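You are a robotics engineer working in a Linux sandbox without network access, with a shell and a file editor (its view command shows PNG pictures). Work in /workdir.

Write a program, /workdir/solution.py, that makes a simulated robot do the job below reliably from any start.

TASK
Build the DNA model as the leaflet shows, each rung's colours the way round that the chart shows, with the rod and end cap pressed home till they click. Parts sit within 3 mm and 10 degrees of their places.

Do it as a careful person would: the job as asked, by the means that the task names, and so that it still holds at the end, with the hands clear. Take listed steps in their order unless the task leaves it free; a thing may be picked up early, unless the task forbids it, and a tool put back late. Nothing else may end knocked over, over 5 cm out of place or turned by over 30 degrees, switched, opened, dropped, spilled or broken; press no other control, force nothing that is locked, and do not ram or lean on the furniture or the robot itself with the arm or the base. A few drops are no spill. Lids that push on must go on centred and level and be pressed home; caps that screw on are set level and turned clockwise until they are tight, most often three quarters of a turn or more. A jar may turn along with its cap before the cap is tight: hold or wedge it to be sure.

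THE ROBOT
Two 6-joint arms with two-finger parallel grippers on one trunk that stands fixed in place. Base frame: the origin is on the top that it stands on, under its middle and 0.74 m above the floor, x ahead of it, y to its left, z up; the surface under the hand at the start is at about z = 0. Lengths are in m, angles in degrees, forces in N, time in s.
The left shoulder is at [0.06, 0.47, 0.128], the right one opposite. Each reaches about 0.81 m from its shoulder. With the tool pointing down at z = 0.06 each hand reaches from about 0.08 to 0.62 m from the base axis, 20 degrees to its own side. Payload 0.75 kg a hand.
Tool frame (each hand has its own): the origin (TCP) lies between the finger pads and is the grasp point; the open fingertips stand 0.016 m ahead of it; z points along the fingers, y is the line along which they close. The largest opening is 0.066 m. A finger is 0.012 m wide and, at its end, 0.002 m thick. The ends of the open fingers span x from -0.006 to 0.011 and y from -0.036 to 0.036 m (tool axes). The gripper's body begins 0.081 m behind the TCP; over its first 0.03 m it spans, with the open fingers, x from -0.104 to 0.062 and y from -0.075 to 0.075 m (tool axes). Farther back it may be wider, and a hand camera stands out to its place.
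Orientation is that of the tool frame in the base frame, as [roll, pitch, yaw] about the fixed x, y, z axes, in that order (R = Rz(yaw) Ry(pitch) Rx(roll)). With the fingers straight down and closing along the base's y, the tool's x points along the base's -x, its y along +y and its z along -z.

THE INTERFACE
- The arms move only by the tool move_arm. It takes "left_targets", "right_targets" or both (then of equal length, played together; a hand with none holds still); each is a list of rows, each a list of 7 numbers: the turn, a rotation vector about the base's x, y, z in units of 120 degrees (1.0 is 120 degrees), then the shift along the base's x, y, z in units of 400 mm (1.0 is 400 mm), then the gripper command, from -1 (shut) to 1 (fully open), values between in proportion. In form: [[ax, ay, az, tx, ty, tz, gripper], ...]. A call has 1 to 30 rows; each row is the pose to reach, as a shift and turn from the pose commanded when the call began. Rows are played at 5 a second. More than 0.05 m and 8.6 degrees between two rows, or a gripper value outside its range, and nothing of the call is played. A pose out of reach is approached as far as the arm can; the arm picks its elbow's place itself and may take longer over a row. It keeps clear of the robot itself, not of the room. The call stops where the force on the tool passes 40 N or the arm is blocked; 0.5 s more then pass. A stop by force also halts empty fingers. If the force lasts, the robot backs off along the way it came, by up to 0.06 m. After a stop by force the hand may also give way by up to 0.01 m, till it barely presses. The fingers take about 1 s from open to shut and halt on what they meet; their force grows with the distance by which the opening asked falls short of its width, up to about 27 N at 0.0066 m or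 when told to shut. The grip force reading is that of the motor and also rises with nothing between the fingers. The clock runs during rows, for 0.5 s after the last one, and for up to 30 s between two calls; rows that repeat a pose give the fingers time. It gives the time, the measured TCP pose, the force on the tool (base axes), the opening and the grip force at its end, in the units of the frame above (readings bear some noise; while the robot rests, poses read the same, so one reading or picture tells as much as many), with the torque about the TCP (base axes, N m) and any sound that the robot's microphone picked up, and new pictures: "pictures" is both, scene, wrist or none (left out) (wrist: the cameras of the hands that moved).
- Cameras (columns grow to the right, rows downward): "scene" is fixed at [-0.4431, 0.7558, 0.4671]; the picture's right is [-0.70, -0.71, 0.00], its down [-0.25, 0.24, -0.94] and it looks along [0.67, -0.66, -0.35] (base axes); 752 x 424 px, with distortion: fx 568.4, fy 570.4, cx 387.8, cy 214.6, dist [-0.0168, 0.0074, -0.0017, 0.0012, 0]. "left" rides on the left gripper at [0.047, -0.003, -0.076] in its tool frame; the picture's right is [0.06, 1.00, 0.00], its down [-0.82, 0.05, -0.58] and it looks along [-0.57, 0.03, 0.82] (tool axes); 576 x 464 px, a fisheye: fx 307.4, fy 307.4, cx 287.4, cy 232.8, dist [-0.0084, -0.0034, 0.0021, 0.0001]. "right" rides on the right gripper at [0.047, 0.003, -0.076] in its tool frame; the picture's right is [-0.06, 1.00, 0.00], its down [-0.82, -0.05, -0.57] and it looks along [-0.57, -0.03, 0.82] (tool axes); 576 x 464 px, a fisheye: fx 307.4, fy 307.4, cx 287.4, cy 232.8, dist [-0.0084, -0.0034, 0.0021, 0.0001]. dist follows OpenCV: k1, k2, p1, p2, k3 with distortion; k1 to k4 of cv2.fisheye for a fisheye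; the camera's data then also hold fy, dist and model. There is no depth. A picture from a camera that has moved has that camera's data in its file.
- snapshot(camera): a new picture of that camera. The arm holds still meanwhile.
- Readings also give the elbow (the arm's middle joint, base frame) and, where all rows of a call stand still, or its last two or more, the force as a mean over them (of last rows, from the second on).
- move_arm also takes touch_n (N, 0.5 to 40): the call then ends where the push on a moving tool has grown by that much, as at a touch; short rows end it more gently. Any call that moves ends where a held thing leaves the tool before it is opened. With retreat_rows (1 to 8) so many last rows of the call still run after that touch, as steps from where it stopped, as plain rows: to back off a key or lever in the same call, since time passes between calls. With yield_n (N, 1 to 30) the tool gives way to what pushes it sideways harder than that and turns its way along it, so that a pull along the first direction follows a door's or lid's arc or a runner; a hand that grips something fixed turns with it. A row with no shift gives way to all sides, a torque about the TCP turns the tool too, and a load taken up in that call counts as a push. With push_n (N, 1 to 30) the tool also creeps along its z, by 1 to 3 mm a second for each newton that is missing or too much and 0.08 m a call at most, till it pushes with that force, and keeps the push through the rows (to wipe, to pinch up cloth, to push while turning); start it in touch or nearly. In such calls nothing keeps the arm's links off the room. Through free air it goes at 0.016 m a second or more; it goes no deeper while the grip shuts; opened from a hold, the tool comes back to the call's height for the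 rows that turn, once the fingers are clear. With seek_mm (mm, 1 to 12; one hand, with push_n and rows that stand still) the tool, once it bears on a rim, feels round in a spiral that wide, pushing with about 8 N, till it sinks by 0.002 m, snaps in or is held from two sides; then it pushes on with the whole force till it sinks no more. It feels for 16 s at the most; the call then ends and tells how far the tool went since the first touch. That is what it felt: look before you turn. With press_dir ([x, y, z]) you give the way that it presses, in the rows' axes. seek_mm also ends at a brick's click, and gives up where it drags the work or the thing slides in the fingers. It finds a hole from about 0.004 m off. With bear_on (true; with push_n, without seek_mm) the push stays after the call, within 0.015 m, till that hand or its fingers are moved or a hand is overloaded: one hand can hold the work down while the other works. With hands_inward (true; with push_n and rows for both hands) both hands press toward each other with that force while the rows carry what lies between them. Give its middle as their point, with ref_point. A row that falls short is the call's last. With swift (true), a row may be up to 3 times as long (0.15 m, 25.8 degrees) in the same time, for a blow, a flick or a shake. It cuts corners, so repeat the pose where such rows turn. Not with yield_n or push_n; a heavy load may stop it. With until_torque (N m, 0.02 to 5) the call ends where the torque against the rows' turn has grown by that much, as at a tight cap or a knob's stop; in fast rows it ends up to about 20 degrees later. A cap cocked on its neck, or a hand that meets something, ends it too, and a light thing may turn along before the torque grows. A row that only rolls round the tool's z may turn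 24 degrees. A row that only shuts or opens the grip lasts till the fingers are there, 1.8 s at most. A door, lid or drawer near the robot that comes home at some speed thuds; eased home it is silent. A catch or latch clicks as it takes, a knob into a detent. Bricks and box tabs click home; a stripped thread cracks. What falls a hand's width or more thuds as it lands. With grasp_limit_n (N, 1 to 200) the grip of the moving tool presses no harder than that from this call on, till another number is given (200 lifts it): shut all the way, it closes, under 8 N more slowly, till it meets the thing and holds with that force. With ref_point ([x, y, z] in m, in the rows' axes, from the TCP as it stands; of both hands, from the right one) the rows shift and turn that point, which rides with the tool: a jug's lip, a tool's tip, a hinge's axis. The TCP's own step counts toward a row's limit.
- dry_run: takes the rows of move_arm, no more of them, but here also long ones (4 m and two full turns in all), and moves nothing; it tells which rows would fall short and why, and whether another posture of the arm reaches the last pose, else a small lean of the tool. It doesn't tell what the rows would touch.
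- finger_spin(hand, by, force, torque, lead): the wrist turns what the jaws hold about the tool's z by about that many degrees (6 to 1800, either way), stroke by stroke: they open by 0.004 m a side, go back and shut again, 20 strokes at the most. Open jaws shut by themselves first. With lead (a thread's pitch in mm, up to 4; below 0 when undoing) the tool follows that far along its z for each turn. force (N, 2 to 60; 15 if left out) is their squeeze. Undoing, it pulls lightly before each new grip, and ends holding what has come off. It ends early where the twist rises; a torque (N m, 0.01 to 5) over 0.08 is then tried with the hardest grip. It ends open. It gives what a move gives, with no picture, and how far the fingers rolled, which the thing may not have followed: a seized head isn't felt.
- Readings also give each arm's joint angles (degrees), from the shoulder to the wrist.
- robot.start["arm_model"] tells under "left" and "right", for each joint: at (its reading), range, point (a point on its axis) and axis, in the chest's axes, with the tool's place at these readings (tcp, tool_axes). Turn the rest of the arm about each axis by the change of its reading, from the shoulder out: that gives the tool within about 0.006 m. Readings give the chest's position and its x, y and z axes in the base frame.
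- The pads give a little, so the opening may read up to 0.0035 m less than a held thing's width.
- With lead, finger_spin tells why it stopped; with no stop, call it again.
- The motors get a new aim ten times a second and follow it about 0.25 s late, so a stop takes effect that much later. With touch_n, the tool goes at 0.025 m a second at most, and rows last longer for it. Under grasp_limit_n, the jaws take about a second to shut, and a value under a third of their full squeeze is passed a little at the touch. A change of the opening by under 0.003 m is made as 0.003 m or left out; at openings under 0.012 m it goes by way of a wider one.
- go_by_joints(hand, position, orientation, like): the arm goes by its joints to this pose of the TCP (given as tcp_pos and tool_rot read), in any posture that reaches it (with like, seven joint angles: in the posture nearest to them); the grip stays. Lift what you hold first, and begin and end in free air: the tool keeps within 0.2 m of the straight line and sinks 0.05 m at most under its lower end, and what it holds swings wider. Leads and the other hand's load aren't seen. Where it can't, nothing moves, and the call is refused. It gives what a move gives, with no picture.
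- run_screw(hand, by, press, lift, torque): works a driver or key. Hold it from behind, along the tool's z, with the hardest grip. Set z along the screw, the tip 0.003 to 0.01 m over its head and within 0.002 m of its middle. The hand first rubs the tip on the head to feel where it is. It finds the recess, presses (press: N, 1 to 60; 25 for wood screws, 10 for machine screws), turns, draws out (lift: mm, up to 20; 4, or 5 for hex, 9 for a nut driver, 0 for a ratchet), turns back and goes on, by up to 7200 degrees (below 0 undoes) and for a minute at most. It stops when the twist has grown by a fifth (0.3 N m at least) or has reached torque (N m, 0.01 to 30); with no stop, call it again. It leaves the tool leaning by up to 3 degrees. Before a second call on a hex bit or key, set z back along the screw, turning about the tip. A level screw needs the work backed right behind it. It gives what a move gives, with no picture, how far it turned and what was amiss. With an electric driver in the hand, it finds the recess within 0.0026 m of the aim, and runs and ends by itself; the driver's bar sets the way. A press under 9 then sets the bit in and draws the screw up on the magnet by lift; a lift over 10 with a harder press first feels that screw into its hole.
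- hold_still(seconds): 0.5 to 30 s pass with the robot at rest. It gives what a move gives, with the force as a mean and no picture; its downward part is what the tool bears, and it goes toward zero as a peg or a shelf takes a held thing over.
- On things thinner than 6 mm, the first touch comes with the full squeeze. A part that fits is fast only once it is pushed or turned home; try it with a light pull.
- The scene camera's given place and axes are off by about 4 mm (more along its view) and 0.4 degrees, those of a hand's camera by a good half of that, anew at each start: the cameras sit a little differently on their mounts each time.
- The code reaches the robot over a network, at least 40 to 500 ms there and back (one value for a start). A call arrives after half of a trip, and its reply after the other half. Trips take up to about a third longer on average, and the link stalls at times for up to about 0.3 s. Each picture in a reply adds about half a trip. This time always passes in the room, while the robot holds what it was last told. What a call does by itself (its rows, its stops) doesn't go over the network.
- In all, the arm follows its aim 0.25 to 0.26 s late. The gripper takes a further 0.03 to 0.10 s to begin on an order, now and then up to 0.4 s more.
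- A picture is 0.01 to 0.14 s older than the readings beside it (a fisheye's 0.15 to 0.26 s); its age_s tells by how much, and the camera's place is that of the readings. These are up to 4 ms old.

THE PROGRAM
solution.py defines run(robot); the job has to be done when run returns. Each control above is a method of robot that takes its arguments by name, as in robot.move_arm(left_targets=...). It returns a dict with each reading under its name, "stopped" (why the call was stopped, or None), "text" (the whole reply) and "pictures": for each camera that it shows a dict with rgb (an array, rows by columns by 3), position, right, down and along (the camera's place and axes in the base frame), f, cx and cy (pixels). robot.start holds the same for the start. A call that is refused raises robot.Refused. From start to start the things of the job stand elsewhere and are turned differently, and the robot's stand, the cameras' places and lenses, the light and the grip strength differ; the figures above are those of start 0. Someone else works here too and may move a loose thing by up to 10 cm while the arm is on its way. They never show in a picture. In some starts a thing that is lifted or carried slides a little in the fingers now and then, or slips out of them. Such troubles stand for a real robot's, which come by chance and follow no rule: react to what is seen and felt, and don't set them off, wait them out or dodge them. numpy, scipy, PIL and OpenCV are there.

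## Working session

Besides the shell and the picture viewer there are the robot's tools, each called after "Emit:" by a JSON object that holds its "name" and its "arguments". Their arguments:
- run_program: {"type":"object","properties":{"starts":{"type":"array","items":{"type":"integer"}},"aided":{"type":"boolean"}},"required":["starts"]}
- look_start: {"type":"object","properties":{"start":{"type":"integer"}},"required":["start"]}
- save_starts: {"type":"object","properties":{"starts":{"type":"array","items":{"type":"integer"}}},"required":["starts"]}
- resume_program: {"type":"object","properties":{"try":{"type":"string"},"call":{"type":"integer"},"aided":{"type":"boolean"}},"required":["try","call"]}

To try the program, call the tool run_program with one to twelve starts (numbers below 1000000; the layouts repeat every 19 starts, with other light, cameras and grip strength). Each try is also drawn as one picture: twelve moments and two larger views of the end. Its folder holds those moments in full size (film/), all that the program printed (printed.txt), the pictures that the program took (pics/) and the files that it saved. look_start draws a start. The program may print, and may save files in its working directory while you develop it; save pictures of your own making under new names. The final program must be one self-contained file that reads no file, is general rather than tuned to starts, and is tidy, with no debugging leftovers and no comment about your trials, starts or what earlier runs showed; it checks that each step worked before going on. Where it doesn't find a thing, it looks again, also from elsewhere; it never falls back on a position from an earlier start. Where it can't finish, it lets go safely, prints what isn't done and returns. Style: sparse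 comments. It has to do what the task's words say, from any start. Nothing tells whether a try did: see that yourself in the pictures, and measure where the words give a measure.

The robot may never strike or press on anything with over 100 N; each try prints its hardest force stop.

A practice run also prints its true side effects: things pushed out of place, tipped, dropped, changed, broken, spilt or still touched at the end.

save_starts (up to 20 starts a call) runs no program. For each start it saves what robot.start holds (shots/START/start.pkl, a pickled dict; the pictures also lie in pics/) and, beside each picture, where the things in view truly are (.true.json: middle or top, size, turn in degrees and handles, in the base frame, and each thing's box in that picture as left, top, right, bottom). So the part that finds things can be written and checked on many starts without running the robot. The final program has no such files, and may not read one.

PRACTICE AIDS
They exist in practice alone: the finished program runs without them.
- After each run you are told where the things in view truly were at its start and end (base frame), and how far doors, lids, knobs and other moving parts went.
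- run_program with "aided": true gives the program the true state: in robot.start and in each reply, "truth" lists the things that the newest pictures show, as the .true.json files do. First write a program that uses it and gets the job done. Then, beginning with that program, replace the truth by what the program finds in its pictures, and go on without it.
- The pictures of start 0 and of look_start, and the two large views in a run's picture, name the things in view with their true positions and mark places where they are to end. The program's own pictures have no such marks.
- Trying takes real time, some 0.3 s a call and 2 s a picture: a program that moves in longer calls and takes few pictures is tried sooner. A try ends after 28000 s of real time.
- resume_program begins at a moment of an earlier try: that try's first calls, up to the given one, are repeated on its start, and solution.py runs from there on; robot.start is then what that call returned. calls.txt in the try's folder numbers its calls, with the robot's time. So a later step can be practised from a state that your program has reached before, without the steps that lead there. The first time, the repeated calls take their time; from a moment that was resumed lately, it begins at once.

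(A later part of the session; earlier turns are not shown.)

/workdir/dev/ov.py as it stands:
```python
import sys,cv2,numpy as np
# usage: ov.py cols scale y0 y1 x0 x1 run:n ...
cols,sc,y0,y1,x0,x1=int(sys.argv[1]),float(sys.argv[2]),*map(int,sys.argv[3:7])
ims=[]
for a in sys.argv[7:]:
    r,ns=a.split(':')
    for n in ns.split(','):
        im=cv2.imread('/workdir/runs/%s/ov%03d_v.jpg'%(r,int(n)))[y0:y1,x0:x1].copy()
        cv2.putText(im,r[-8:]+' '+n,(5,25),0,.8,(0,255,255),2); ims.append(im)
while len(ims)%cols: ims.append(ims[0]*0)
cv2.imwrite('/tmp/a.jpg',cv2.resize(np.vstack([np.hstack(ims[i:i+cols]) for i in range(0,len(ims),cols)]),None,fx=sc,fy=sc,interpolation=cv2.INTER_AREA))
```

Emit:
{"name": "run_program", "arguments": {"starts": [8,6,7,10,11,12], "aided": true}}

```text
start 8: the program ran to its end; ended at 897 s after 531 calls; force stops 0; side effects: none; picture: runs/016_start8/film.png
truly, at the start (base frame, m): model foot middle [0.333, -0.13, 0.017], turned -92.0 degrees; black spacer middle [0.338, 0.345, 0.01], turned 111.0 degrees; red and green rung middle [0.109, -0.185, 0.012], turned 97.0 degrees; red and green rung middle [0.428, 0.333, 0.012], turned -75.0 degrees; yellow and blue rung middle [0.22, 0.196, 0.012], turned 0.0 degrees; yellow and blue rung middle [0.406, 0.058, 0.012], turned -150.0 degrees; yellow and blue rung middle [0.404, -0.499, 0.012], turned 127.0 degrees; red and green rung middle [0.269, 0.098, 0.012], turned -9.0 degrees; yellow and blue rung middle [0.474, -0.135, 0.012], turned -107.0 degrees; red and green rung middle [0.117, 0.285, 0.012], turned 17.0 degrees; red and green rung middle [0.358, 0.205, 0.012], turned 20.0 degrees; yellow and blue rung middle [0.178, -0.051, 0.012],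 turned -90.0 degrees; yellow and blue rung middle [0.454, -0.254, 0.012], turned -2.0 degrees; red and green rung middle [0.245, -0.343, 0.012], turned -108.0 degrees; name plate middle [0.389, -0.387, 0.043], turned 1.0 degrees; centre rod middle [0.462, -0.385, 0.13], turned -89.0 degrees
truly, at the end (base frame, m): model foot middle [0.333, -0.13, 0.017], turned -92.0 degrees; black spacer middle [0.333, -0.131, 0.04], turned 52.0 degrees; red and green rung middle [0.333, -0.131, 0.057], turned -90.0 degrees; red and green rung middle [0.333, -0.13, 0.185], turned 19.0 degrees; yellow and blue rung middle [0.332, -0.131, 0.217], turned -89.0 degrees; yellow and blue rung middle [0.333, -0.13, 0.105], turned -161.0 degrees; yellow and blue rung middle [0.333, -0.13, 0.153], turned 127.0 degrees; red and green rung middle [0.333, -0.131, 0.073], turned 126.0 degrees; yellow and blue rung middle [0.333, -0.13, 0.089], turned -18.0 degrees; red and green rung middle [0.333, -0.13, 0.169], turned -17.0 degrees; red and green rung middle [0.29, 0.165, 0.012], turned 25.0 degrees; yellow and blue rung middle [0.333, -0.13, 0.121], turned -125.0 degrees; yellow and blue rung middle [0.333, -0.131, 0.201], turned 55.0 degrees; red and green rung middle [0.333, -0.13, 0.137], turned 91.0 degrees; name plate middle [0.288, -0.129, 0.028], turned -92.0 degrees; centre rod middle [0.333, -0.13, 0.134], turned -46.0 degrees
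FAILED Trouble('no way to take it') ['build', 'advance', 'plan']
14 steps; foot [0.333, -0.13] -92 | nam:z11,a0,t4,d45 bla:z30,a144,t0,d1 red:z46,a2,t0,d1 red:z62,a218,t0,d1 yel:z78,a74,t0,d0 yel:z94,a291,t0,d0 yel:z109,a327,t0,d0 cen:z12,a46,t0,d0 red:z125,a183,t0,d0 yel:z141,a219,t0,d0 red:z157,a75,t0,d0 red:z173,a111,t0,d0 yel:z189,a147,t0,d1 yel:z205,a3,t0,d1

start 6: the program ran to its end; ended at 229 s after 127 calls; force stops 0; side effects: none; picture: runs/016_start6/film.png
truly, at the start (base frame, m): model foot middle [0.244, -0.025, 0.017], turned -81.0 degrees; black spacer middle [0.406, 0.411, 0.01], turned -71.0 degrees; red and green rung middle [0.269, -0.253, 0.012], turned -178.0 degrees; red and green rung middle [0.222, 0.24, 0.012], turned 30.0 degrees; yellow and blue rung middle [0.138, 0.347, 0.012], turned 170.0 degrees; yellow and blue rung middle [0.42, -0.033, 0.012], turned -144.0 degrees; yellow and blue rung middle [0.265, -0.546, 0.012], turned 178.0 degrees; red and green rung middle [0.219, 0.138, 0.012], turned 7.0 degrees; yellow and blue rung middle [0.402, -0.146, 0.012], turned 158.0 degrees; red and green rung middle [0.422, 0.091, 0.012], turned 169.0 degrees; red and green rung middle [0.381, 0.254, 0.012], turned -114.0 degrees; yellow and blue rung middle [0.237, -0.163, 0.012], turned 167.0 degrees; yellow and blue rung middle [0.435, -0.276, 0.012], turned -32.0 degrees; red and green rung middle [0.171, -0.352, 0.012], turned 132.0 degrees; name plate middle [0.355, -0.381, 0.043], turned 1.0 degrees; centre rod middle [0.428, -0.38, 0.13], turned -89.0 degrees
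truly, at the end (base frame, m): model foot middle [0.244, -0.025, 0.017], turned -81.0 degrees; black spacer middle [0.244, -0.025, 0.04], turned 62.0 degrees; red and green rung middle [0.269, -0.253, 0.012], turned -178.0 degrees; red and green rung middle [0.222, 0.24, 0.012], turned 30.0 degrees; yellow and blue rung middle [0.138, 0.347, 0.012], turned 170.0 degrees; yellow and blue rung middle [0.42, -0.033, 0.012], turned -144.0 degrees; yellow and blue rung middle [0.265, -0.546, 0.012], turned 178.0 degrees; red and green rung middle [0.219, 0.138, 0.012], turned 7.0 degrees; yellow and blue rung middle [0.402, -0.146, 0.012], turned 158.0 degrees; red and green rung middle [0.422, 0.091, 0.012], turned 169.0 degrees; red and green rung middle [0.381, 0.254, 0.012], turned -114.0 degrees; yellow and blue rung middle [0.237, -0.163, 0.012], turned 167.0 degrees; yellow and blue rung middle [0.435, -0.276, 0.012], turned -32.0 degrees; red and green rung middle [0.171, -0.352, 0.012], turned 132.0 degrees; name plate middle [0.198, -0.032, 0.028], turned 100.0 degrees; centre rod middle [0.244, -0.025, 0.134], turned -21.0 degrees
FAILED Trouble('a pose is out of reach') ['build', 'advance', 'pick', 'close_on', 'creep', 'glide', 'play', 'command']
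3 steps; foot [0.244, -0.025] -81 | nam:z11,a181,t0,d47 bla:z30,a143,t0,d0 cen:z12,a60,t0,d0

start 7: the program ran to its end; ended at 166 s after 95 calls; force stops 1, the hardest at 41 N; side effects: dna foot is still touched; dna rod is still touched; picture: runs/016_start7/film.png
truly, at the start (base frame, m): model foot middle [0.249, -0.059, 0.017], turned -87.0 degrees; black spacer middle [0.169, 0.081, 0.01], turned 42.0 degrees; red and green rung middle [0.213, -0.412, 0.012], turned 80.0 degrees; red and green rung middle [0.421, 0.259, 0.012], turned -4.0 degrees; yellow and blue rung middle [0.153, 0.17, 0.012], turned 6.0 degrees; yellow and blue rung middle [0.457, 0.088, 0.012], turned 135.0 degrees; yellow and blue rung middle [0.348, -0.357, 0.012], turned 0.0 degrees; red and green rung middle [0.312, 0.079, 0.012], turned 7.0 degrees; yellow and blue rung middle [0.423, -0.196, 0.012], turned -177.0 degrees; red and green rung middle [0.305, 0.466, 0.012], turned 9.0 degrees; red and green rung middle [0.185, 0.287, 0.012], turned -175.0 degrees; yellow and blue rung middle [0.288, -0.232, 0.012], turned -122.0 degrees; yellow and blue rung middle [0.429, -0.059, 0.012], turned 48.0 degrees; red and green rung middle [0.441, -0.288, 0.012], turned -1.0 degrees; name plate middle [0.369, -0.441, 0.043], turned 0.0 degrees; centre rod middle [0.442, -0.44, 0.13], turned -90.0 degrees
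truly, at the end (base frame, m): model foot middle [0.249, -0.059, 0.017], turned -87.0 degrees; black spacer middle [0.169, 0.081, 0.01], turned 42.0 degrees; red and green rung middle [0.213, -0.412, 0.012], turned 80.0 degrees; red and green rung middle [0.421, 0.259, 0.012], turned -4.0 degrees; yellow and blue rung middle [0.153, 0.17, 0.012], turned 6.0 degrees; yellow and blue rung middle [0.457, 0.088, 0.012], turned 135.0 degrees; yellow and blue rung middle [0.348, -0.357, 0.012], turned 0.0 degrees; red and green rung middle [0.312, 0.079, 0.012], turned 7.0 degrees; yellow and blue rung middle [0.423, -0.196, 0.012], turned -177.0 degrees; red and green rung middle [0.305, 0.466, 0.012], turned 9.0 degrees; red and green rung middle [0.185, 0.287, 0.012], turned -175.0 degrees; yellow and blue rung middle [0.288, -0.232, 0.012], turned -122.0 degrees; yellow and blue rung middle [0.429, -0.059, 0.012], turned 48.0 degrees; red and green rung middle [0.441, -0.288, 0.012], turned -1.0 degrees; name plate middle [0.204, -0.061, 0.028], turned 93.0 degrees; centre rod middle [0.233, -0.07, 0.146], turned -13.0 degrees
FAILED Trouble('stopped in row 2 (right hand): the force on the tool passed its limit at 41 N (the readings are from after the stop); the commanded pose is now the measured one') ['build', 'advance', 'insert', 'press', 'command']
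1 steps; foot [0.249, -0.059] -87 | nam:z11,a180,t0,d45 cen:z41,a75,t1,d45

start 10: the program ran to its end; ended at 944 s after 512 calls; force stops 0; side effects: none; picture: runs/016_start10/film.png
truly, at the start (base frame, m): model foot middle [0.185, -0.089, 0.017], turned -15.0 degrees; black spacer middle [0.256, 0.046, 0.01], turned 90.0 degrees; red and green rung middle [0.214, -0.238, 0.012], turned 163.0 degrees; red and green rung middle [0.399, 0.39, 0.012], turned -63.0 degrees; yellow and blue rung middle [0.14, 0.28, 0.012], turned 176.0 degrees; yellow and blue rung middle [0.391, 0.115, 0.012], turned -168.0 degrees; yellow and blue rung middle [0.432, -0.321, 0.012], turned 0.0 degrees; red and green rung middle [0.136, 0.116, 0.012], turned 0.0 degrees; yellow and blue rung middle [0.39, -0.143, 0.012], turned 3.0 degrees; red and green rung middle [0.37, 0.287, 0.012], turned -2.0 degrees; red and green rung middle [0.344, 0.217, 0.012], turned -3.0 degrees; yellow and blue rung middle [0.357, -0.008, 0.012], turned 110.0 degrees; yellow and blue rung middle [0.351, -0.225, 0.012], turned -2.0 degrees; red and green rung middle [0.283, -0.323, 0.012], turned 6.0 degrees; name plate middle [0.35, -0.414, 0.043], turned -13.0 degrees; centre rod middle [0.421, -0.431, 0.13], turned -103.0 degrees
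truly, at the end (base frame, m): model foot middle [0.185, -0.089, 0.017], turned -15.0 degrees; black spacer middle [0.185, -0.089, 0.04], turned 128.0 degrees; red and green rung middle [0.185, -0.089, 0.057], turned -16.0 degrees; red and green rung middle [0.185, -0.09, 0.185], turned 92.0 degrees; yellow and blue rung middle [0.185, -0.09, 0.105], turned -88.0 degrees; yellow and blue rung middle [0.185, -0.09, 0.201], turned 128.0 degrees; yellow and blue rung middle [0.185, -0.089, 0.217], turned -16.0 degrees; red and green rung middle [0.185, -0.09, 0.073], turned -160.0 degrees; yellow and blue rung middle [0.185, -0.09, 0.153], turned -160.0 degrees; red and green rung middle [0.185, -0.089, 0.233], turned 20.0 degrees; red and green rung middle [0.185, -0.09, 0.169], turned 55.0 degrees; yellow and blue rung middle [0.185, -0.09, 0.121], turned -53.0 degrees; yellow and blue rung middle [0.185, -0.09, 0.089], turned 56.0 degrees; red and green rung middle [0.185, -0.09, 0.137], turned 163.0 degrees; name plate middle [0.172, -0.135, 0.028], turned -15.0 degrees; end cap middle [0.185, -0.089, 0.254], turned -155.0 degrees
16 steps; foot [0.185, -0.089] -15 | nam:z11,a0,t8,d48 bla:z30,a143,t0,d0 red:z46,a359,t0,d0 red:z62,a215,t0,d1 yel:z78,a71,t0,d1 yel:z94,a287,t0,d1 yel:z109,a322,t0,d1 cen:z12,a344,t0,d0 red:z125,a178,t0,d1 yel:z141,a215,t0,d1 red:z157,a70,t0,d1 red:z173,a107,t0,d1 yel:z189,a143,t0,d1 yel:z205,a359,t0,d0 red:z221,a35,t0,d0

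start 11: the program ran to its end; ended at 159 s after 97 calls; force stops 0; side effects: dna rod is still touched; dna rod does not stay where it was left; picture: runs/016_start11/film.png
truly, at the start (base frame, m): model foot middle [0.44, -0.051, 0.017], turned -84.0 degrees; black spacer middle [0.255, 0.352, 0.01], turned -116.0 degrees; red and green rung middle [0.244, -0.268, 0.012], turned -163.0 degrees; red and green rung middle [0.143, 0.295, 0.012], turned 118.0 degrees; yellow and blue rung middle [0.222, -0.04, 0.012], turned 27.0 degrees; yellow and blue rung middle [0.448, 0.11, 0.012], turned -8.0 degrees; yellow and blue rung middle [0.431, -0.32, 0.012], turned 4.0 degrees; red and green rung middle [0.227, 0.086, 0.012], turned -105.0 degrees; yellow and blue rung middle [0.416, -0.182, 0.012], turned 179.0 degrees; red and green rung middle [0.434, 0.432, 0.012], turned -65.0 degrees; red and green rung middle [0.302, 0.237, 0.012], turned -22.0 degrees; yellow and blue rung middle [0.278, -0.174, 0.012], turned 13.0 degrees; yellow and blue rung middle [0.429, -0.247, 0.012], turned -1.0 degrees; red and green rung middle [0.274, -0.422, 0.012], turned -77.0 degrees; name plate middle [0.386, -0.43, 0.043], turned 15.0 degrees; centre rod middle [0.456, -0.411, 0.13], turned -75.0 degrees
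truly, at the end (base frame, m): model foot middle [0.44, -0.051, 0.017], turned -84.0 degrees; black spacer middle [0.255, 0.352, 0.01], turned -116.0 degrees; red and green rung middle [0.244, -0.268, 0.012], turned -163.0 degrees; red and green rung middle [0.143, 0.295, 0.012], turned 118.0 degrees; yellow and blue rung middle [0.222, -0.04, 0.012], turned 27.0 degrees; yellow and blue rung middle [0.448, 0.11, 0.012], turned -8.0 degrees; yellow and blue rung middle [0.431, -0.32, 0.012], turned 4.0 degrees; red and green rung middle [0.227, 0.086, 0.012], turned -105.0 degrees; yellow and blue rung middle [0.416, -0.182, 0.012], turned 179.0 degrees; red and green rung middle [0.434, 0.432, 0.012], turned -65.0 degrees; red and green rung middle [0.302, 0.237, 0.012], turned -22.0 degrees; yellow and blue rung middle [0.278, -0.174, 0.012], turned 13.0 degrees; yellow and blue rung middle [0.429, -0.247, 0.012], turned -1.0 degrees; red and green rung middle [0.274, -0.422, 0.012], turned -77.0 degrees; name plate middle [0.393, -0.055, 0.028], turned 96.0 degrees; centre rod middle [0.403, -0.08, 0.178], turned -9.0 degrees
FAILED Trouble('it has slipped in the fingers') ['build', 'advance', 'insert', 'enter', 'see_hold']
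1 steps; foot [0.44, -0.051] -84 | nam:z11,a180,t5,d47 cen:z56,a75,t1,d47

start 12: the program ran to its end; ended at 93 s after 50 calls; force stops 0; side effects: none; picture: runs/016_start12/film.png
truly, at the start (base frame, m): model foot middle [0.228, -0.04, 0.017], turned 0.0 degrees; black spacer middle [0.248, 0.165, 0.01], turned -174.0 degrees; red and green rung middle [0.252, -0.252, 0.012], turned 176.0 degrees; red and green rung middle [0.468, 0.357, 0.012], turned -125.0 degrees; yellow and blue rung middle [0.158, 0.109, 0.012], turned 75.0 degrees; yellow and blue rung middle [0.318, 0.087, 0.012], turned -164.0 degrees; yellow and blue rung middle [0.387, -0.085, 0.012], turned -170.0 degrees; red and green rung middle [0.222, 0.366, 0.012], turned -161.0 degrees; yellow and blue rung middle [0.358, -0.168, 0.012], turned 169.0 degrees; red and green rung middle [0.229, 0.273, 0.012], turned 4.0 degrees; red and green rung middle [0.443, 0.225, 0.012], turned 9.0 degrees; yellow and blue rung middle [0.203, -0.156, 0.012], turned -3.0 degrees; yellow and blue rung middle [0.436, -0.306, 0.012], turned -38.0 degrees; red and green rung middle [0.126, -0.301, 0.012], turned -124.0 degrees; name plate middle [0.405, -0.419, 0.043], turned 1.0 degrees; centre rod middle [0.478, -0.418, 0.13], turned -89.0 degrees
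truly, at the end (base frame, m): model foot middle [0.228, -0.04, 0.017], turned 0.0 degrees; black spacer middle [0.248, 0.165, 0.01], turned -174.0 degrees; red and green rung middle [0.252, -0.252, 0.012], turned 176.0 degrees; red and green rung middle [0.468, 0.357, 0.012], turned -125.0 degrees; yellow and blue rung middle [0.158, 0.109, 0.012], turned 75.0 degrees; yellow and blue rung middle [0.318, 0.087, 0.012], turned -164.0 degrees; yellow and blue rung middle [0.387, -0.085, 0.012], turned -170.0 degrees; red and green rung middle [0.222, 0.366, 0.012], turned -161.0 degrees; yellow and blue rung middle [0.358, -0.168, 0.012], turned 169.0 degrees; red and green rung middle [0.229, 0.273, 0.012], turned 4.0 degrees; red and green rung middle [0.443, 0.225, 0.012], turned 9.0 degrees; yellow and blue rung middle [0.203, -0.156, 0.012], turned -3.0 degrees; yellow and blue rung middle [0.436, -0.306, 0.012], turned -38.0 degrees; red and green rung middle [0.126, -0.301, 0.012], turned -124.0 degrees; name plate middle [0.405, -0.419, 0.043], turned 1.0 degrees; centre rod middle [0.478, -0.418, 0.13], turned -89.0 degrees
FAILED Trouble('no way to take it') ['build', 'advance', 'plan']
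0 steps; foot [0.228, -0.04] 0 |
```

```bash
cd /workdir/runs; L(){ grep -v glide $1/log.txt | cut -c1-170; }; echo 10; L 016_start10 | sed -n '/STEP 15/,$p' | cut -c1-120; echo 7; L 016_start7 | sed -n '/STEP 1 /,$p' | head -24; echo 11; L 016_start11 | sed -n '/STEP 1 /,$p' | head -14; echo 6;  grep -B3 -A8 'out of reach' 016_start6/log.txt | head -30 | cut -c1-250
```

```text
10
STEP 15 cap after call 486 t 895
  plan cap ends 15 merit 10
  move cap left (0, 55, 0, True) [0.467 0.293 0.   ] [ 0.187 -0.089  0.237] True
   490 fit cap share 0.47 28 [-2.5  0.2 -0.1  0.  -0.   0. ]
   opening 0.023 [-1.3  0.9  2.5 -0.2  0.2 -0.2]
   top [-2.  0.] 0.49 0.3 49
   499 fit cap share 0.82 32 [ 1.  -0.6 -2.7 -0.3 -0.9  0. ]
   SINK cap [ 0.2 -0.6  2.4]
   SINK cap [-1.   0.3  3.9]
   press 3 [-0.   0.  -0.1] [-0.1  0.  -0.2] [ 0.7 -2.   6.1] lead [-0.06  1.2   0.55  0.49  0.43 -0.3 ] tq [0.  1.7 1.2
   REPLY 507 {'heard': 'snap'}
   press 6 [-0.3  0.4 -1.3] [ 0.   0.1 -0.3] [ 1.2 -1.8 11.2] lead [-0.1   1.65  0.56  0.97  0.86 -0.58] tq [0.  3.4 2.4
   511 fit foot share 0.80 390 [-1.1 -0.8 -2.2  0.1 -0.  -0.1]
   511 fit cap share 0.74 39 [ 0.4 -1.  -0.4 -0.7  2.   0. ]
   CHECK cap [ 0.4 -1.  -0.4 -0.7  1.9 -0.4] True
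TRUE foot [0.185, -0.089] -15 | nam:z11,a0,t8,d48 bla:z30,a143,t0,d0 red:z46,a359,t0,d0 red:z62,a215,t0,d1 yel:z78,a71,t
STEP 16 done after call 512 t 944
7
STEP 1 rod after call 75 t 136
  plan rod ends 15 merit 20
  move rod right (0, 44, 0, True) [ 0.444 -0.439  0.008] [ 0.253 -0.059  0.013] True
   77 fit holder share 0.58 124 [-0.8  0.1 -0.   0.  -0.   0.5]
   opening 0.0086 [ 0.3 -1.2 -0.3  0.2  0.3  0.3]
   85 fit foot share 1.00 65 [-0.1 -1.2 -0.9 -0.  -0.   0.4]
   85 fit rod share 0.56 15 [-1.  -0.3  0.   0.2  1.1  0. ]
   SINK rod [2.  1.9 0.3]
   SINK rod [  0.6  -1.8 -11.6]
   press 3 [0.1 0.  0. ] [ 0.1  0.1 -0.1] [-1.9 -8.6 27.5] lead [ 0.04  0.97  0.53  0.35 -0.17 -0.13] tq [-0.   1.3  0.9  0.2 -0.2 -0. ] False
   press 6 [ 0.2 -0.1  0. ] [ 0.3  0.2 -0.3] [ -4.1 -10.3  33.4] lead [ 0.07  1.28  0.77  0.56 -0.42 -0.43] tq [-0.   2.6  1.8  0.5 -0.4 -0. ] False
   press 9 [ 0.3 -0.   0. ] [ 0.2  0.1 -0.2] [ -3.7 -11.7  36.1] lead [ 0.12  1.6   1.01  0.82 -0.61 -0.51] tq [-0.   3.9  2.7  0.7 -0.6 -0. ] False
   REPLY 95 {'stops so far': '1, the hardest at 41 N', 'stopped in row 2 (right hand)': 'the force on the tool passed its limit at 41 N (the readings are from after the s
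time: 166.1
left_tcp_pos: [0.299, 0.4207, 0.3228]
left_tool_rot: [179.9, 0.3, -179.6]
left_wrist_force: [-0.5, -0.5, 0.0]
left_moment: [0.0, 0.01, 0.01]
left_grip_width: 0.0659
left_gripper_force: 0.0
left_joint angles: [11.8, -19.3, 0.0, 91.4, -0.2, 107.6, 12.0]
left_elbow: [0.018, 0.4788, 0.431]
right_tcp_pos: [0.2459, -0.062, 0.0439]
right_tool_rot: [174.1, -47.2, 39.1]
11
STEP 1 rod after call 76 t 132
  plan rod ends 15 merit 20
  move rod right (0, 44, 0, True) [ 0.454 -0.417  0.008] [ 0.443 -0.055  0.013] True
   78 fit holder share 0.65 62 [ 1.9 -0.1 -0.1 -0.  -0.   0.2]
   opening 0.0087 [ 0.6  0.6  1.  -0.1  0.1 -0. ]
   88 fit foot share 0.91 67 [ 0.3  0.2  0.5 -0.   0.  -0.1]
   88 fit rod share 0.71 17 [ 0.2 -0.9 -0.4  0.2  0.3 -0. ]
   SINK rod [2.4 1.7 8.4]
   97 fit foot share 0.93 81 [ 0.3 -0.2  0.1  0.  -0.  -0.1]
   97 fit rod share 0.50 11 [ 2.   0.9  0.1  0.9 -2.4 -0. ]
Traceback (most recent call last):
  File "solution.py", line 1598, in run
    job.build()
    ~~~~~~~~~^^
6
right_gripper_force: 0.0
right_joint angles: [89.6, -1.5, 0.0, 144.4, -28.2, 74.2, -27.4]
right_elbow: [0.0598, -0.419, 0.43]
right hand out of reach, approached as far as the arm can: row 3 (row 3: the arm would meet the robot's body; short by 0.007 m and 0.0 degrees)
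right joints allow a turn about the tool's z of: [200.0, -140.0]
chest position: [0.0002, -0.0001, 0.128]
chest axes: [[1.0, 0.0, 0.0], [0.0, 1.0, 0.0], [0.0, 0.0, 1.0]]
Traceback (most recent call last):
  File "solution.py", line 1598, in run
    job.build()
    ~~~~~~~~~^^
  File "solution.py", line 1506, in build
--
    self.command(aims, rest)
    ~~~~~~~~~~~~^^^^^^^^^^^^
  File "solution.py", line 945, in command
    raise Trouble(reply['stopped'] or 'a pose is out of reach')
<run_path>.Trouble: a pose is out of reach
```

```bash
cd /workdir/runs; python ../dev/ov.py 3 .8 0 800 200 1000 016_start7:$(grep -A12 'STEP 1 ' 016_start7/log.txt >/dev/null; grep 'fit rod' 016_start7/log.txt | awk '{print $1}' | head -2 | paste -sd,) 016_start11:$(grep 'fit rod' 016_start11/log.txt | awk '{print $1}' | tail -2| paste -sd,)
```

```text
(no output)
```

View /tmp/a.jpg

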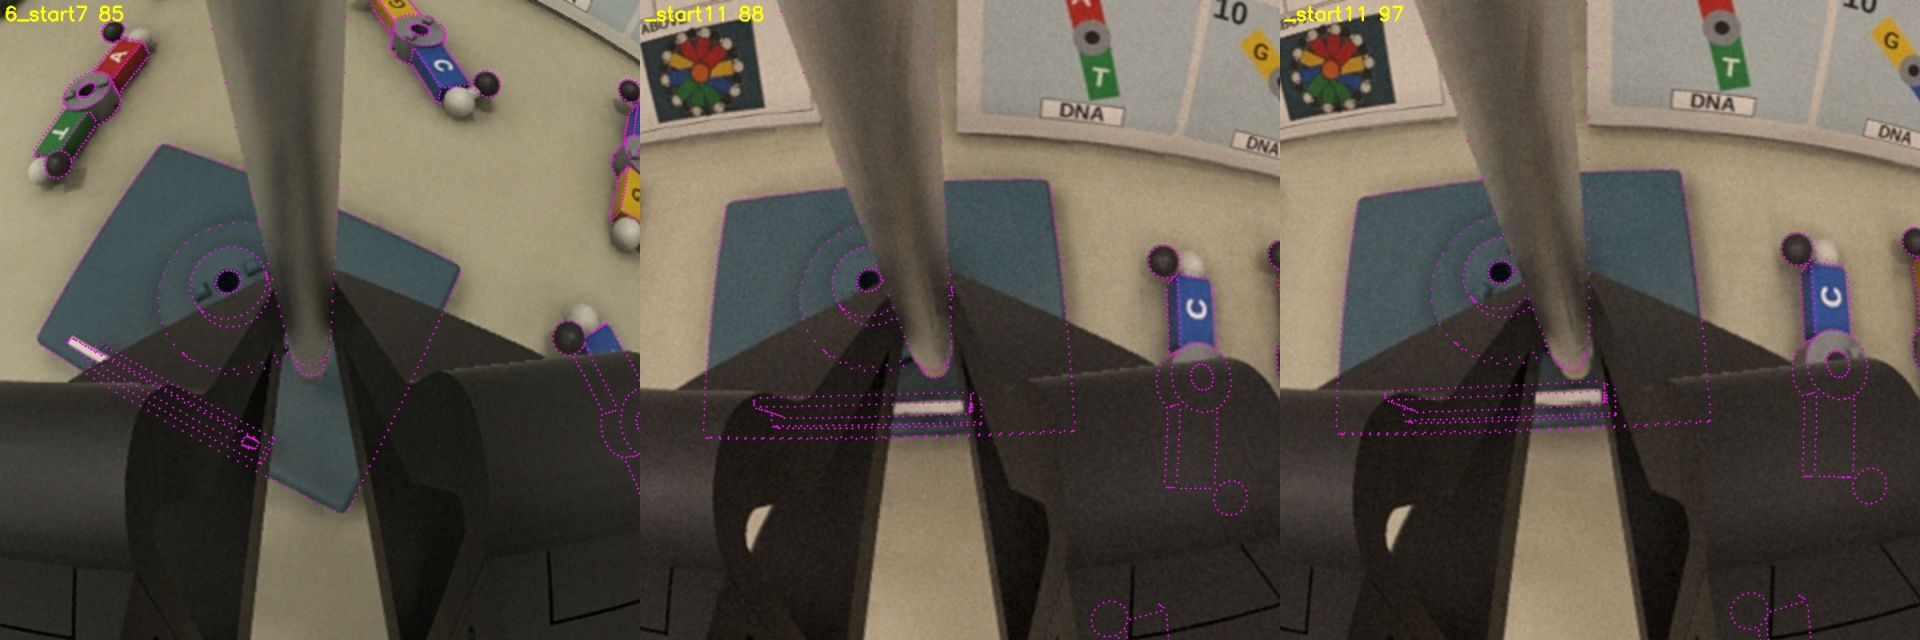

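```bash
cd /workdir; wc -l src/*.py dev/*.py; cat src/a_geom.py src/b_parts.py
```

```text
   176 src/a_geom.py
   136 src/b_parts.py
   274 src/c_vision.py
   141 src/d_calib.py
   143 src/e_room.py
   141 src/f_arm.py
   208 src/g_plan.py
   298 src/h_task.py
    57 dev/arm1.py
    37 dev/ba0.py
    54 dev/ba1.py
    45 dev/base0.py
    23 dev/cam.py
    22 dev/exp1.py
    32 dev/exp2.py
    13 dev/kfit.py
    39 dev/kin.py
    11 dev/ov.py
     5 dev/probe.py
    16 dev/rec.py
  1517 dev/sol.py
    25 dev/st.py
    26 dev/t_cal.py
    29 dev/t_dyn.py
    14 dev/t_dyn2.py
     8 dev/t_dyn3.py
    34 dev/t_plan.py
    48 dev/t_shape.py
    30 dev/t_spot.py
    26 dev/t_teeth.py
    38 dev/t_top.py
    85 dev/tail.py
    20 dev/util.py
   171 dev/vis.py
  3942 total
"""Builds the DNA model: name plate, rod, spacer, twelve rungs and end cap."""
import cv2
import numpy as np
from scipy import ndimage
from scipy.spatial.transform import Rotation

MM, DEG = 1e-3, np.pi / 180
SIDES = {'left': 1, 'right': -1}


class Trouble(Exception):
    """A step did not work."""


# ---------------------------------------------------------------- poses and kinematics

def rx(a):
    c, s = np.cos(a), np.sin(a)
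    return np.array([[1, 0, 0], [0, c, -s], [0, s, c]])


def ry(a):
    c, s = np.cos(a), np.sin(a)
    return np.array([[c, 0, s], [0, 1, 0], [-s, 0, c]])


def rz(a):
    c, s = np.cos(a), np.sin(a)
    return np.array([[c, -s, 0], [s, c, 0], [0, 0, 1]])


def pose(R=np.eye(3), p=(0, 0, 0)):
    T = np.eye(4)
    T[:3, :3], T[:3, 3] = R, p
    return T


def shift(x=0., y=0., z=0.):
    return pose(p=(x, y, z))


def turn(a):
    return pose(rz(a))


def inv(T):
    return pose(T[:3, :3].T, -T[:3, :3].T @ T[:3, 3])


def twist(x):
    return pose(cv2.Rodrigues(np.array(x[3:], float))[0], x[:3])


def untwist(T):
    return np.r_[T[:3, 3], Rotation.from_matrix(T[:3, :3]).as_rotvec()]


def move(T, P):
    return np.asarray(P) @ T[:3, :3].T + T[:3, 3]


def norm(v):
    return np.linalg.norm(v, axis=-1)


def unit(v):
    return v / np.maximum(norm(v), 1e-12)[..., None]


def wrap(a, period=2 * np.pi):
    return (a + period / 2) % period - period / 2


def yaw(T):
    return np.arctan2(T[1, 0], T[0, 0])


def tilt(T):
    return np.arccos(min(T[2, 2], 1))


def level(T):
    return pose(rz(yaw(T)), T[:3, 3])


def apart(A, B):
    return norm(A[:3, 3] - B[:3, 3]), np.arccos(np.clip(((A[:3, :3] * B[:3, :3]).sum() - 1) / 2, -1, 1))


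def between(A, B, f):
    R = Rotation.from_rotvec(untwist(B @ inv(A))[3:] * f).as_matrix()
    return pose(R @ A[:3, :3], A[:3, 3] + f * (B[:3, 3] - A[:3, 3]))


def hand(heading, pitch, p, camera_up=True):
    """Tool pose that points along the heading and so far below level, closing level."""
    R = rz(heading) @ ry(pitch + np.pi / 2)
    return pose(R @ rz(np.pi) if camera_up else R, p)


UPPER_ARM, FOREARM, WRIST = np.array([.05955, 0, .3]), .3, .1997
Q_LOW = np.array([-165, -95, 20, -160, 14, -162]) * DEG
Q_HIGH = np.array([165, 66, 168, 160, 121, 162]) * DEG


def shoulder(side):
    return np.array([.06, .47 * SIDES[side], .128])


def chain(side, q):
    """Joint places, joint axes and tool pose."""
    R1 = rz(q[0])
    R2 = R1 @ ry(q[1])
    R3 = R2 @ ry(q[2])
    R5 = R3 @ rz(q[3]) @ ry(q[4])
    top = shoulder(side)
    elbow = top + R2 @ UPPER_ARM
    wrist = elbow + R3[:, 2] * FOREARM
    places = np.array([top, top, elbow, wrist, wrist, wrist])
    axes = np.array([R1[:, 2], R2[:, 1], R3[:, 1], R3[:, 2], R5[:, 1], R5[:, 2]])
    return places, axes, pose(R5 @ rz(q[5]), wrist + R5[:, 2] * WRIST)


def fk(side, q):
    return chain(side, q)[2]


def ik(side, T):
    """Elbow-up joint angles; a pose beyond reach gives a stretched elbow."""
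    w = T[:3, 3] - T[:3, 2] * WRIST - shoulder(side)
    upper, crank = norm(UPPER_ARM), np.arctan2(UPPER_ARM[0], UPPER_ARM[2])
    bend = np.arccos(np.clip((w @ w - upper ** 2 - FOREARM ** 2) / (2 * upper * FOREARM), -1, 1))
    q0, q2 = np.arctan2(w[1], w[0]), bend + crank
    q1 = np.arctan2(norm(w[:2]), w[2]) - np.arctan2(FOREARM * np.sin(bend), upper + FOREARM * np.cos(bend)) - crank
    M = (rz(q0) @ ry(q1 + q2)).T @ T[:3, :3]
    return np.array([q0, q1, q2, np.arctan2(M[1, 2], M[0, 2]), np.arccos(np.clip(M[2, 2], -1, 1)),
                     np.arctan2(M[2, 1], -M[2, 0])])


def leeway(q):
    return np.minimum(q - Q_LOW, Q_HIGH - q).min()


def gravity(side, q):
    """Rough torque of the arm's own weight on each joint."""
    places, axes, T = chain(side, q)
    centres = np.array([(places[1] + places[2]) / 2, (places[2] + places[3]) / 2, move(T, (-.01, 0, -.12))])
    weights = np.array([8., 7, 8]) * (np.arange(3) >= np.array([0, 0, 1, 2, 2, 2])[:, None])
    arm = weights @ centres - weights.sum(1)[:, None] * places
    return axes[:, 1] * arm[:, 0] - axes[:, 0] * arm[:, 1]


class Geometry:
    """Where tool and camera truly are for given readings: joint offsets, sag and the camera's mount."""

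    def __init__(self, side, mount):
        self.side, self.nominal = side, mount
        self.guess = np.r_[[0] * 6, 0, .05 * DEG, .25 * DEG, .5 * DEG, [0] * 6]
        self.spread = np.r_[np.array([1, 1, 1, 3, 2, 3, .1, .2, .5, .6]) * DEG, 2 * MM, 2 * MM, 4 * MM, [.3 * DEG] * 3]
        self.x = self.guess.copy()

    def error(self, q, x):
        return x[:6] + np.r_[0, x[6:10], 0] * gravity(self.side, q)

    def true(self, q):
        return q + self.error(q, self.x)

    def read(self, q):
        return q - self.error(q - self.x[:6], self.x)

    def mount(self):
        return self.nominal @ twist(self.x[10:])

    def camera(self, q, change=0):
        x = self.x + change
        return fk(self.side, q + self.error(q, x)) @ self.nominal @ twist(x[10:])


# ---------------------------------------------------------------- the parts

# The chart, lowest rung first: its kind, and where its red or yellow end points on the foot.
CHART = [('red', 0), ('red', 216), ('yellow', 72), ('yellow', 288), ('yellow', 324), ('red', 180),
         ('yellow', 216), ('red', 72), ('red', 108), ('yellow', 144), ('yellow', 0), ('red', 36)]
PAIRS = {'red': 'green', 'yellow': 'blue'}

# Colours relative to the table's.
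TINT = dict(red=(.88, .24, .25), green=(.22, .58, .33), blue=(.22, .36, .95), yellow=(1.08, .87, .15),
            hub=(.62, .64, .78), hole=(.1, .1, .12), white=(1.1, 1.1, 1.2), dark=(.26, .27, .32),
            foot=(.32, .46, .63), orange=(1, .44, .14), steel=(.75, .77, .9), wood=(.85, .62, .42),
            slab=(.6, .43, .28), brass=(.9, .72, .3), card=(1.1, 1.1, 1.25), shade=(.17, .18, .21))


def solids(*items):
    """Boxes (two corners), upright cylinders (radius, bottom, top) and balls (centre, radius), given in mm."""
    return [(form, np.array(size) * MM, tint) for form, size, tint in items]


def rung_shape(kind):
    shape = solids(('cylinder', (14, 0, 16), 'hub'), ('cylinder', (5.3, 16, 16.01), 'hole'))
    for s, tint in ((1, kind), (-1, PAIRS[kind])):
        lo, hi = sorted((s * 11, s * 44))
        shape += solids(('box', (lo, -8.8, 1, hi, 8.8, 13.3), tint), ('ball', (s * 50, 0, 8, 8), 'white'),
                        ('ball', (s * 47.55, s * 15.5, 16, 6.9), 'dark'))
    return shape


SHAPES = dict(
    red=rung_shape('red'), yellow=rung_shape('yellow'),
    foot=solids(('box', (-75.3, -55.3, 0, 75.3, 55.3, 8), 'foot'), ('cylinder', (30, 8, 17.6), 'foot'),
                ('cylinder', (14, 17.6, 28), 'foot'), ('cylinder', (4.5, 28, 28.01), 'hole'),
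                ('box', (-39, -51.7, 8, 39, -41.5, 19.3), 'foot'), ('box', (-36, -48.8, 19.3, 36, -44.3, 19.31), 'hole')),
    spacer=solids(('cylinder', (14, 0, 16), 'dark'), ('cylinder', (5.3, 16, 16.01), 'hole')),
    cap=solids(('cylinder', (12, 0, 22), 'orange')),
    holder=solids(('box', (-75, -30, 0, 75, 30, 5), 'slab'), ('box', (-70, -25, 5, 70, 25, 26.3), 'wood'),
                  ('box', (-65, -4, 26.3, 9, 4, 34), 'wood')),
    plate=solids(('box', (-35, -1.5, 0, 35, 1.5, 34), 'card')),
    rod=solids(('cylinder', (3.9, 1, 18), 'brass'), ('cylinder', (5, 18, 243), 'steel')))
TEETH = solids(*[('box', (s * 10 - h, -h, 16, s * 10 + h, h, top), tint) for s in (1, -1)
                 for h, top, tint in ((2.7, 18.2, 'shade'), (1.4, 20, 'dark'))])
TEETH_TURN = 126 * DEG
LOOSE, ROUND = ('red', 'yellow', 'spacer', 'cap'), ('spacer', 'cap', 'rod')
IN_HOLDER = dict(plate=shift(-28 * MM, 0, 26 * MM), rod=shift(45 * MM, 0, 8 * MM))
ON_FOOT = dict(plate=shift(0, -46.5 * MM, 11 * MM), rod=shift(z=12 * MM), spacer=turn(-36 * DEG) @ shift(z=30 * MM),
               cap=shift(z=238 * MM))
FIRST_RUNG, RISE, ROD_TOP = 46 * MM, 16 * MM, 255 * MM


class Thing:
    def __init__(self, kind, T):
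        self.kind, self.T, self.shape = kind, T, SHAPES[kind]

    @property
    def p(self):
        return self.T[:3, 3]


def hit(form, size, eye, rays):
    """Distance along each ray to a solid, and how much the face that it meets is lit from above."""
    with np.errstate(all='ignore'):
        if form == 'ball':
            w = eye - size[:3]
            b = rays @ w
            near = -b - np.sqrt(b * b - w @ w + size[3] ** 2)
            return np.where(near > 0, near, np.inf), np.full(len(rays), .6)
        if form == 'box':
            a, b = (size[:3] - eye) / rays, (size[3:] - eye) / rays
            enter = np.minimum(a, b)
            near, far, flat = enter.max(1), np.maximum(a, b).min(1), enter.argmax(1) == 2
        else:
            A, B = (rays[:, :2] ** 2).sum(1), rays[:, :2] @ eye[:2]
            root = np.sqrt(B * B - A * (eye[:2] @ eye[:2] - size[0] ** 2))
            a, b = (size[1] - eye[2]) / rays[:, 2], (size[2] - eye[2]) / rays[:, 2]
            near = np.maximum((-B - root) / A, np.minimum(a, b))
            far = np.minimum((-B + root) / A, np.maximum(a, b))
            flat = np.minimum(a, b) > (-B - root) / A
        return np.where((near <= far) & (near > 0), near, np.inf), (flat & (rays[:, 2] < 0)) * 1.


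def cast(things, eye, rays):
    """Depth and expected colour along rays from one point."""
    depth, colour = np.full(len(rays), np.inf), np.ones((len(rays), 3))
    for thing in things:
        w = thing.p - eye
        some = np.flatnonzero(w @ w - (rays @ w) ** 2 < (.25 if thing.kind == 'rod' else .1) ** 2)
        if not len(some):
            continue
        own_eye, own_rays = -w @ thing.T[:3, :3], rays[some] @ thing.T[:3, :3]
        for form, size, tint in thing.shape:
            t, lit = hit(form, size, own_eye, own_rays)
            front = t < depth[some]
            depth[some[front]] = t[front]
            colour[some[front]] = np.array(TINT[tint]) * (.6 + .4 * lit[front, None])
    return depth, colour


def outline(shape, eye):
    """Points on the edges of a shape as seen from the eye, with their directions."""
    points, ways = [], []
    X, Y, Z = np.eye(3)

    def line(a, b):
        length = norm(b - a) / MM
        n = int(np.clip(length / 2.5, 3, 36)) if length > 1 else 0
        points.append(a + (b - a) * ((np.arange(n) + 1) / (n + 1))[:, None])
        ways.append(np.tile(unit(b - a), (n, 1)))

    def ring(centre, u, v, radius, n):
        a = np.arange(n)[:, None] * 2 * np.pi / n
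        points.append(centre + radius * (u * np.cos(a) + v * np.sin(a)))
        ways.append(v * np.cos(a) - u * np.sin(a))

    for form, size, tint in shape:
        if tint == 'white':
            continue
        if form == 'ball':
            w = eye - size[:3]
            k, u = size[3] ** 2 / (w @ w), unit(np.cross(w, (.1, .2, 1)))
            ring(size[:3] + k * w, u, unit(np.cross(w, u)), size[3] * np.sqrt(1 - k), 20)
        elif form == 'cylinder':
            for z in size[2:] if tint == 'hole' else size[1:]:
                ring(z * Z, X, Y, size[0], 20 if size[0] < 8 * MM else 36)
            for s in (1, -1):
                a = np.arctan2(eye[1], eye[0]) + s * np.arccos(min(1, size[0] / norm(eye[:2])))
                p = size[0] * (X * np.cos(a) + Y * np.sin(a))
                line(p + size[1] * Z, p + size[2] * Z)
        else:
            corners = size.reshape(2, 3)
            for i, j, k in np.ndindex(3, 2, 2):
                a = corners[np.roll((0, j, k), i), range(3)]
                if tint != 'hole' or a[2] == size[5]:
                    line(a, a + np.eye(3)[i] * (size[i + 3] - size[i]))
    return np.vstack(points), np.vstack(ways)
```

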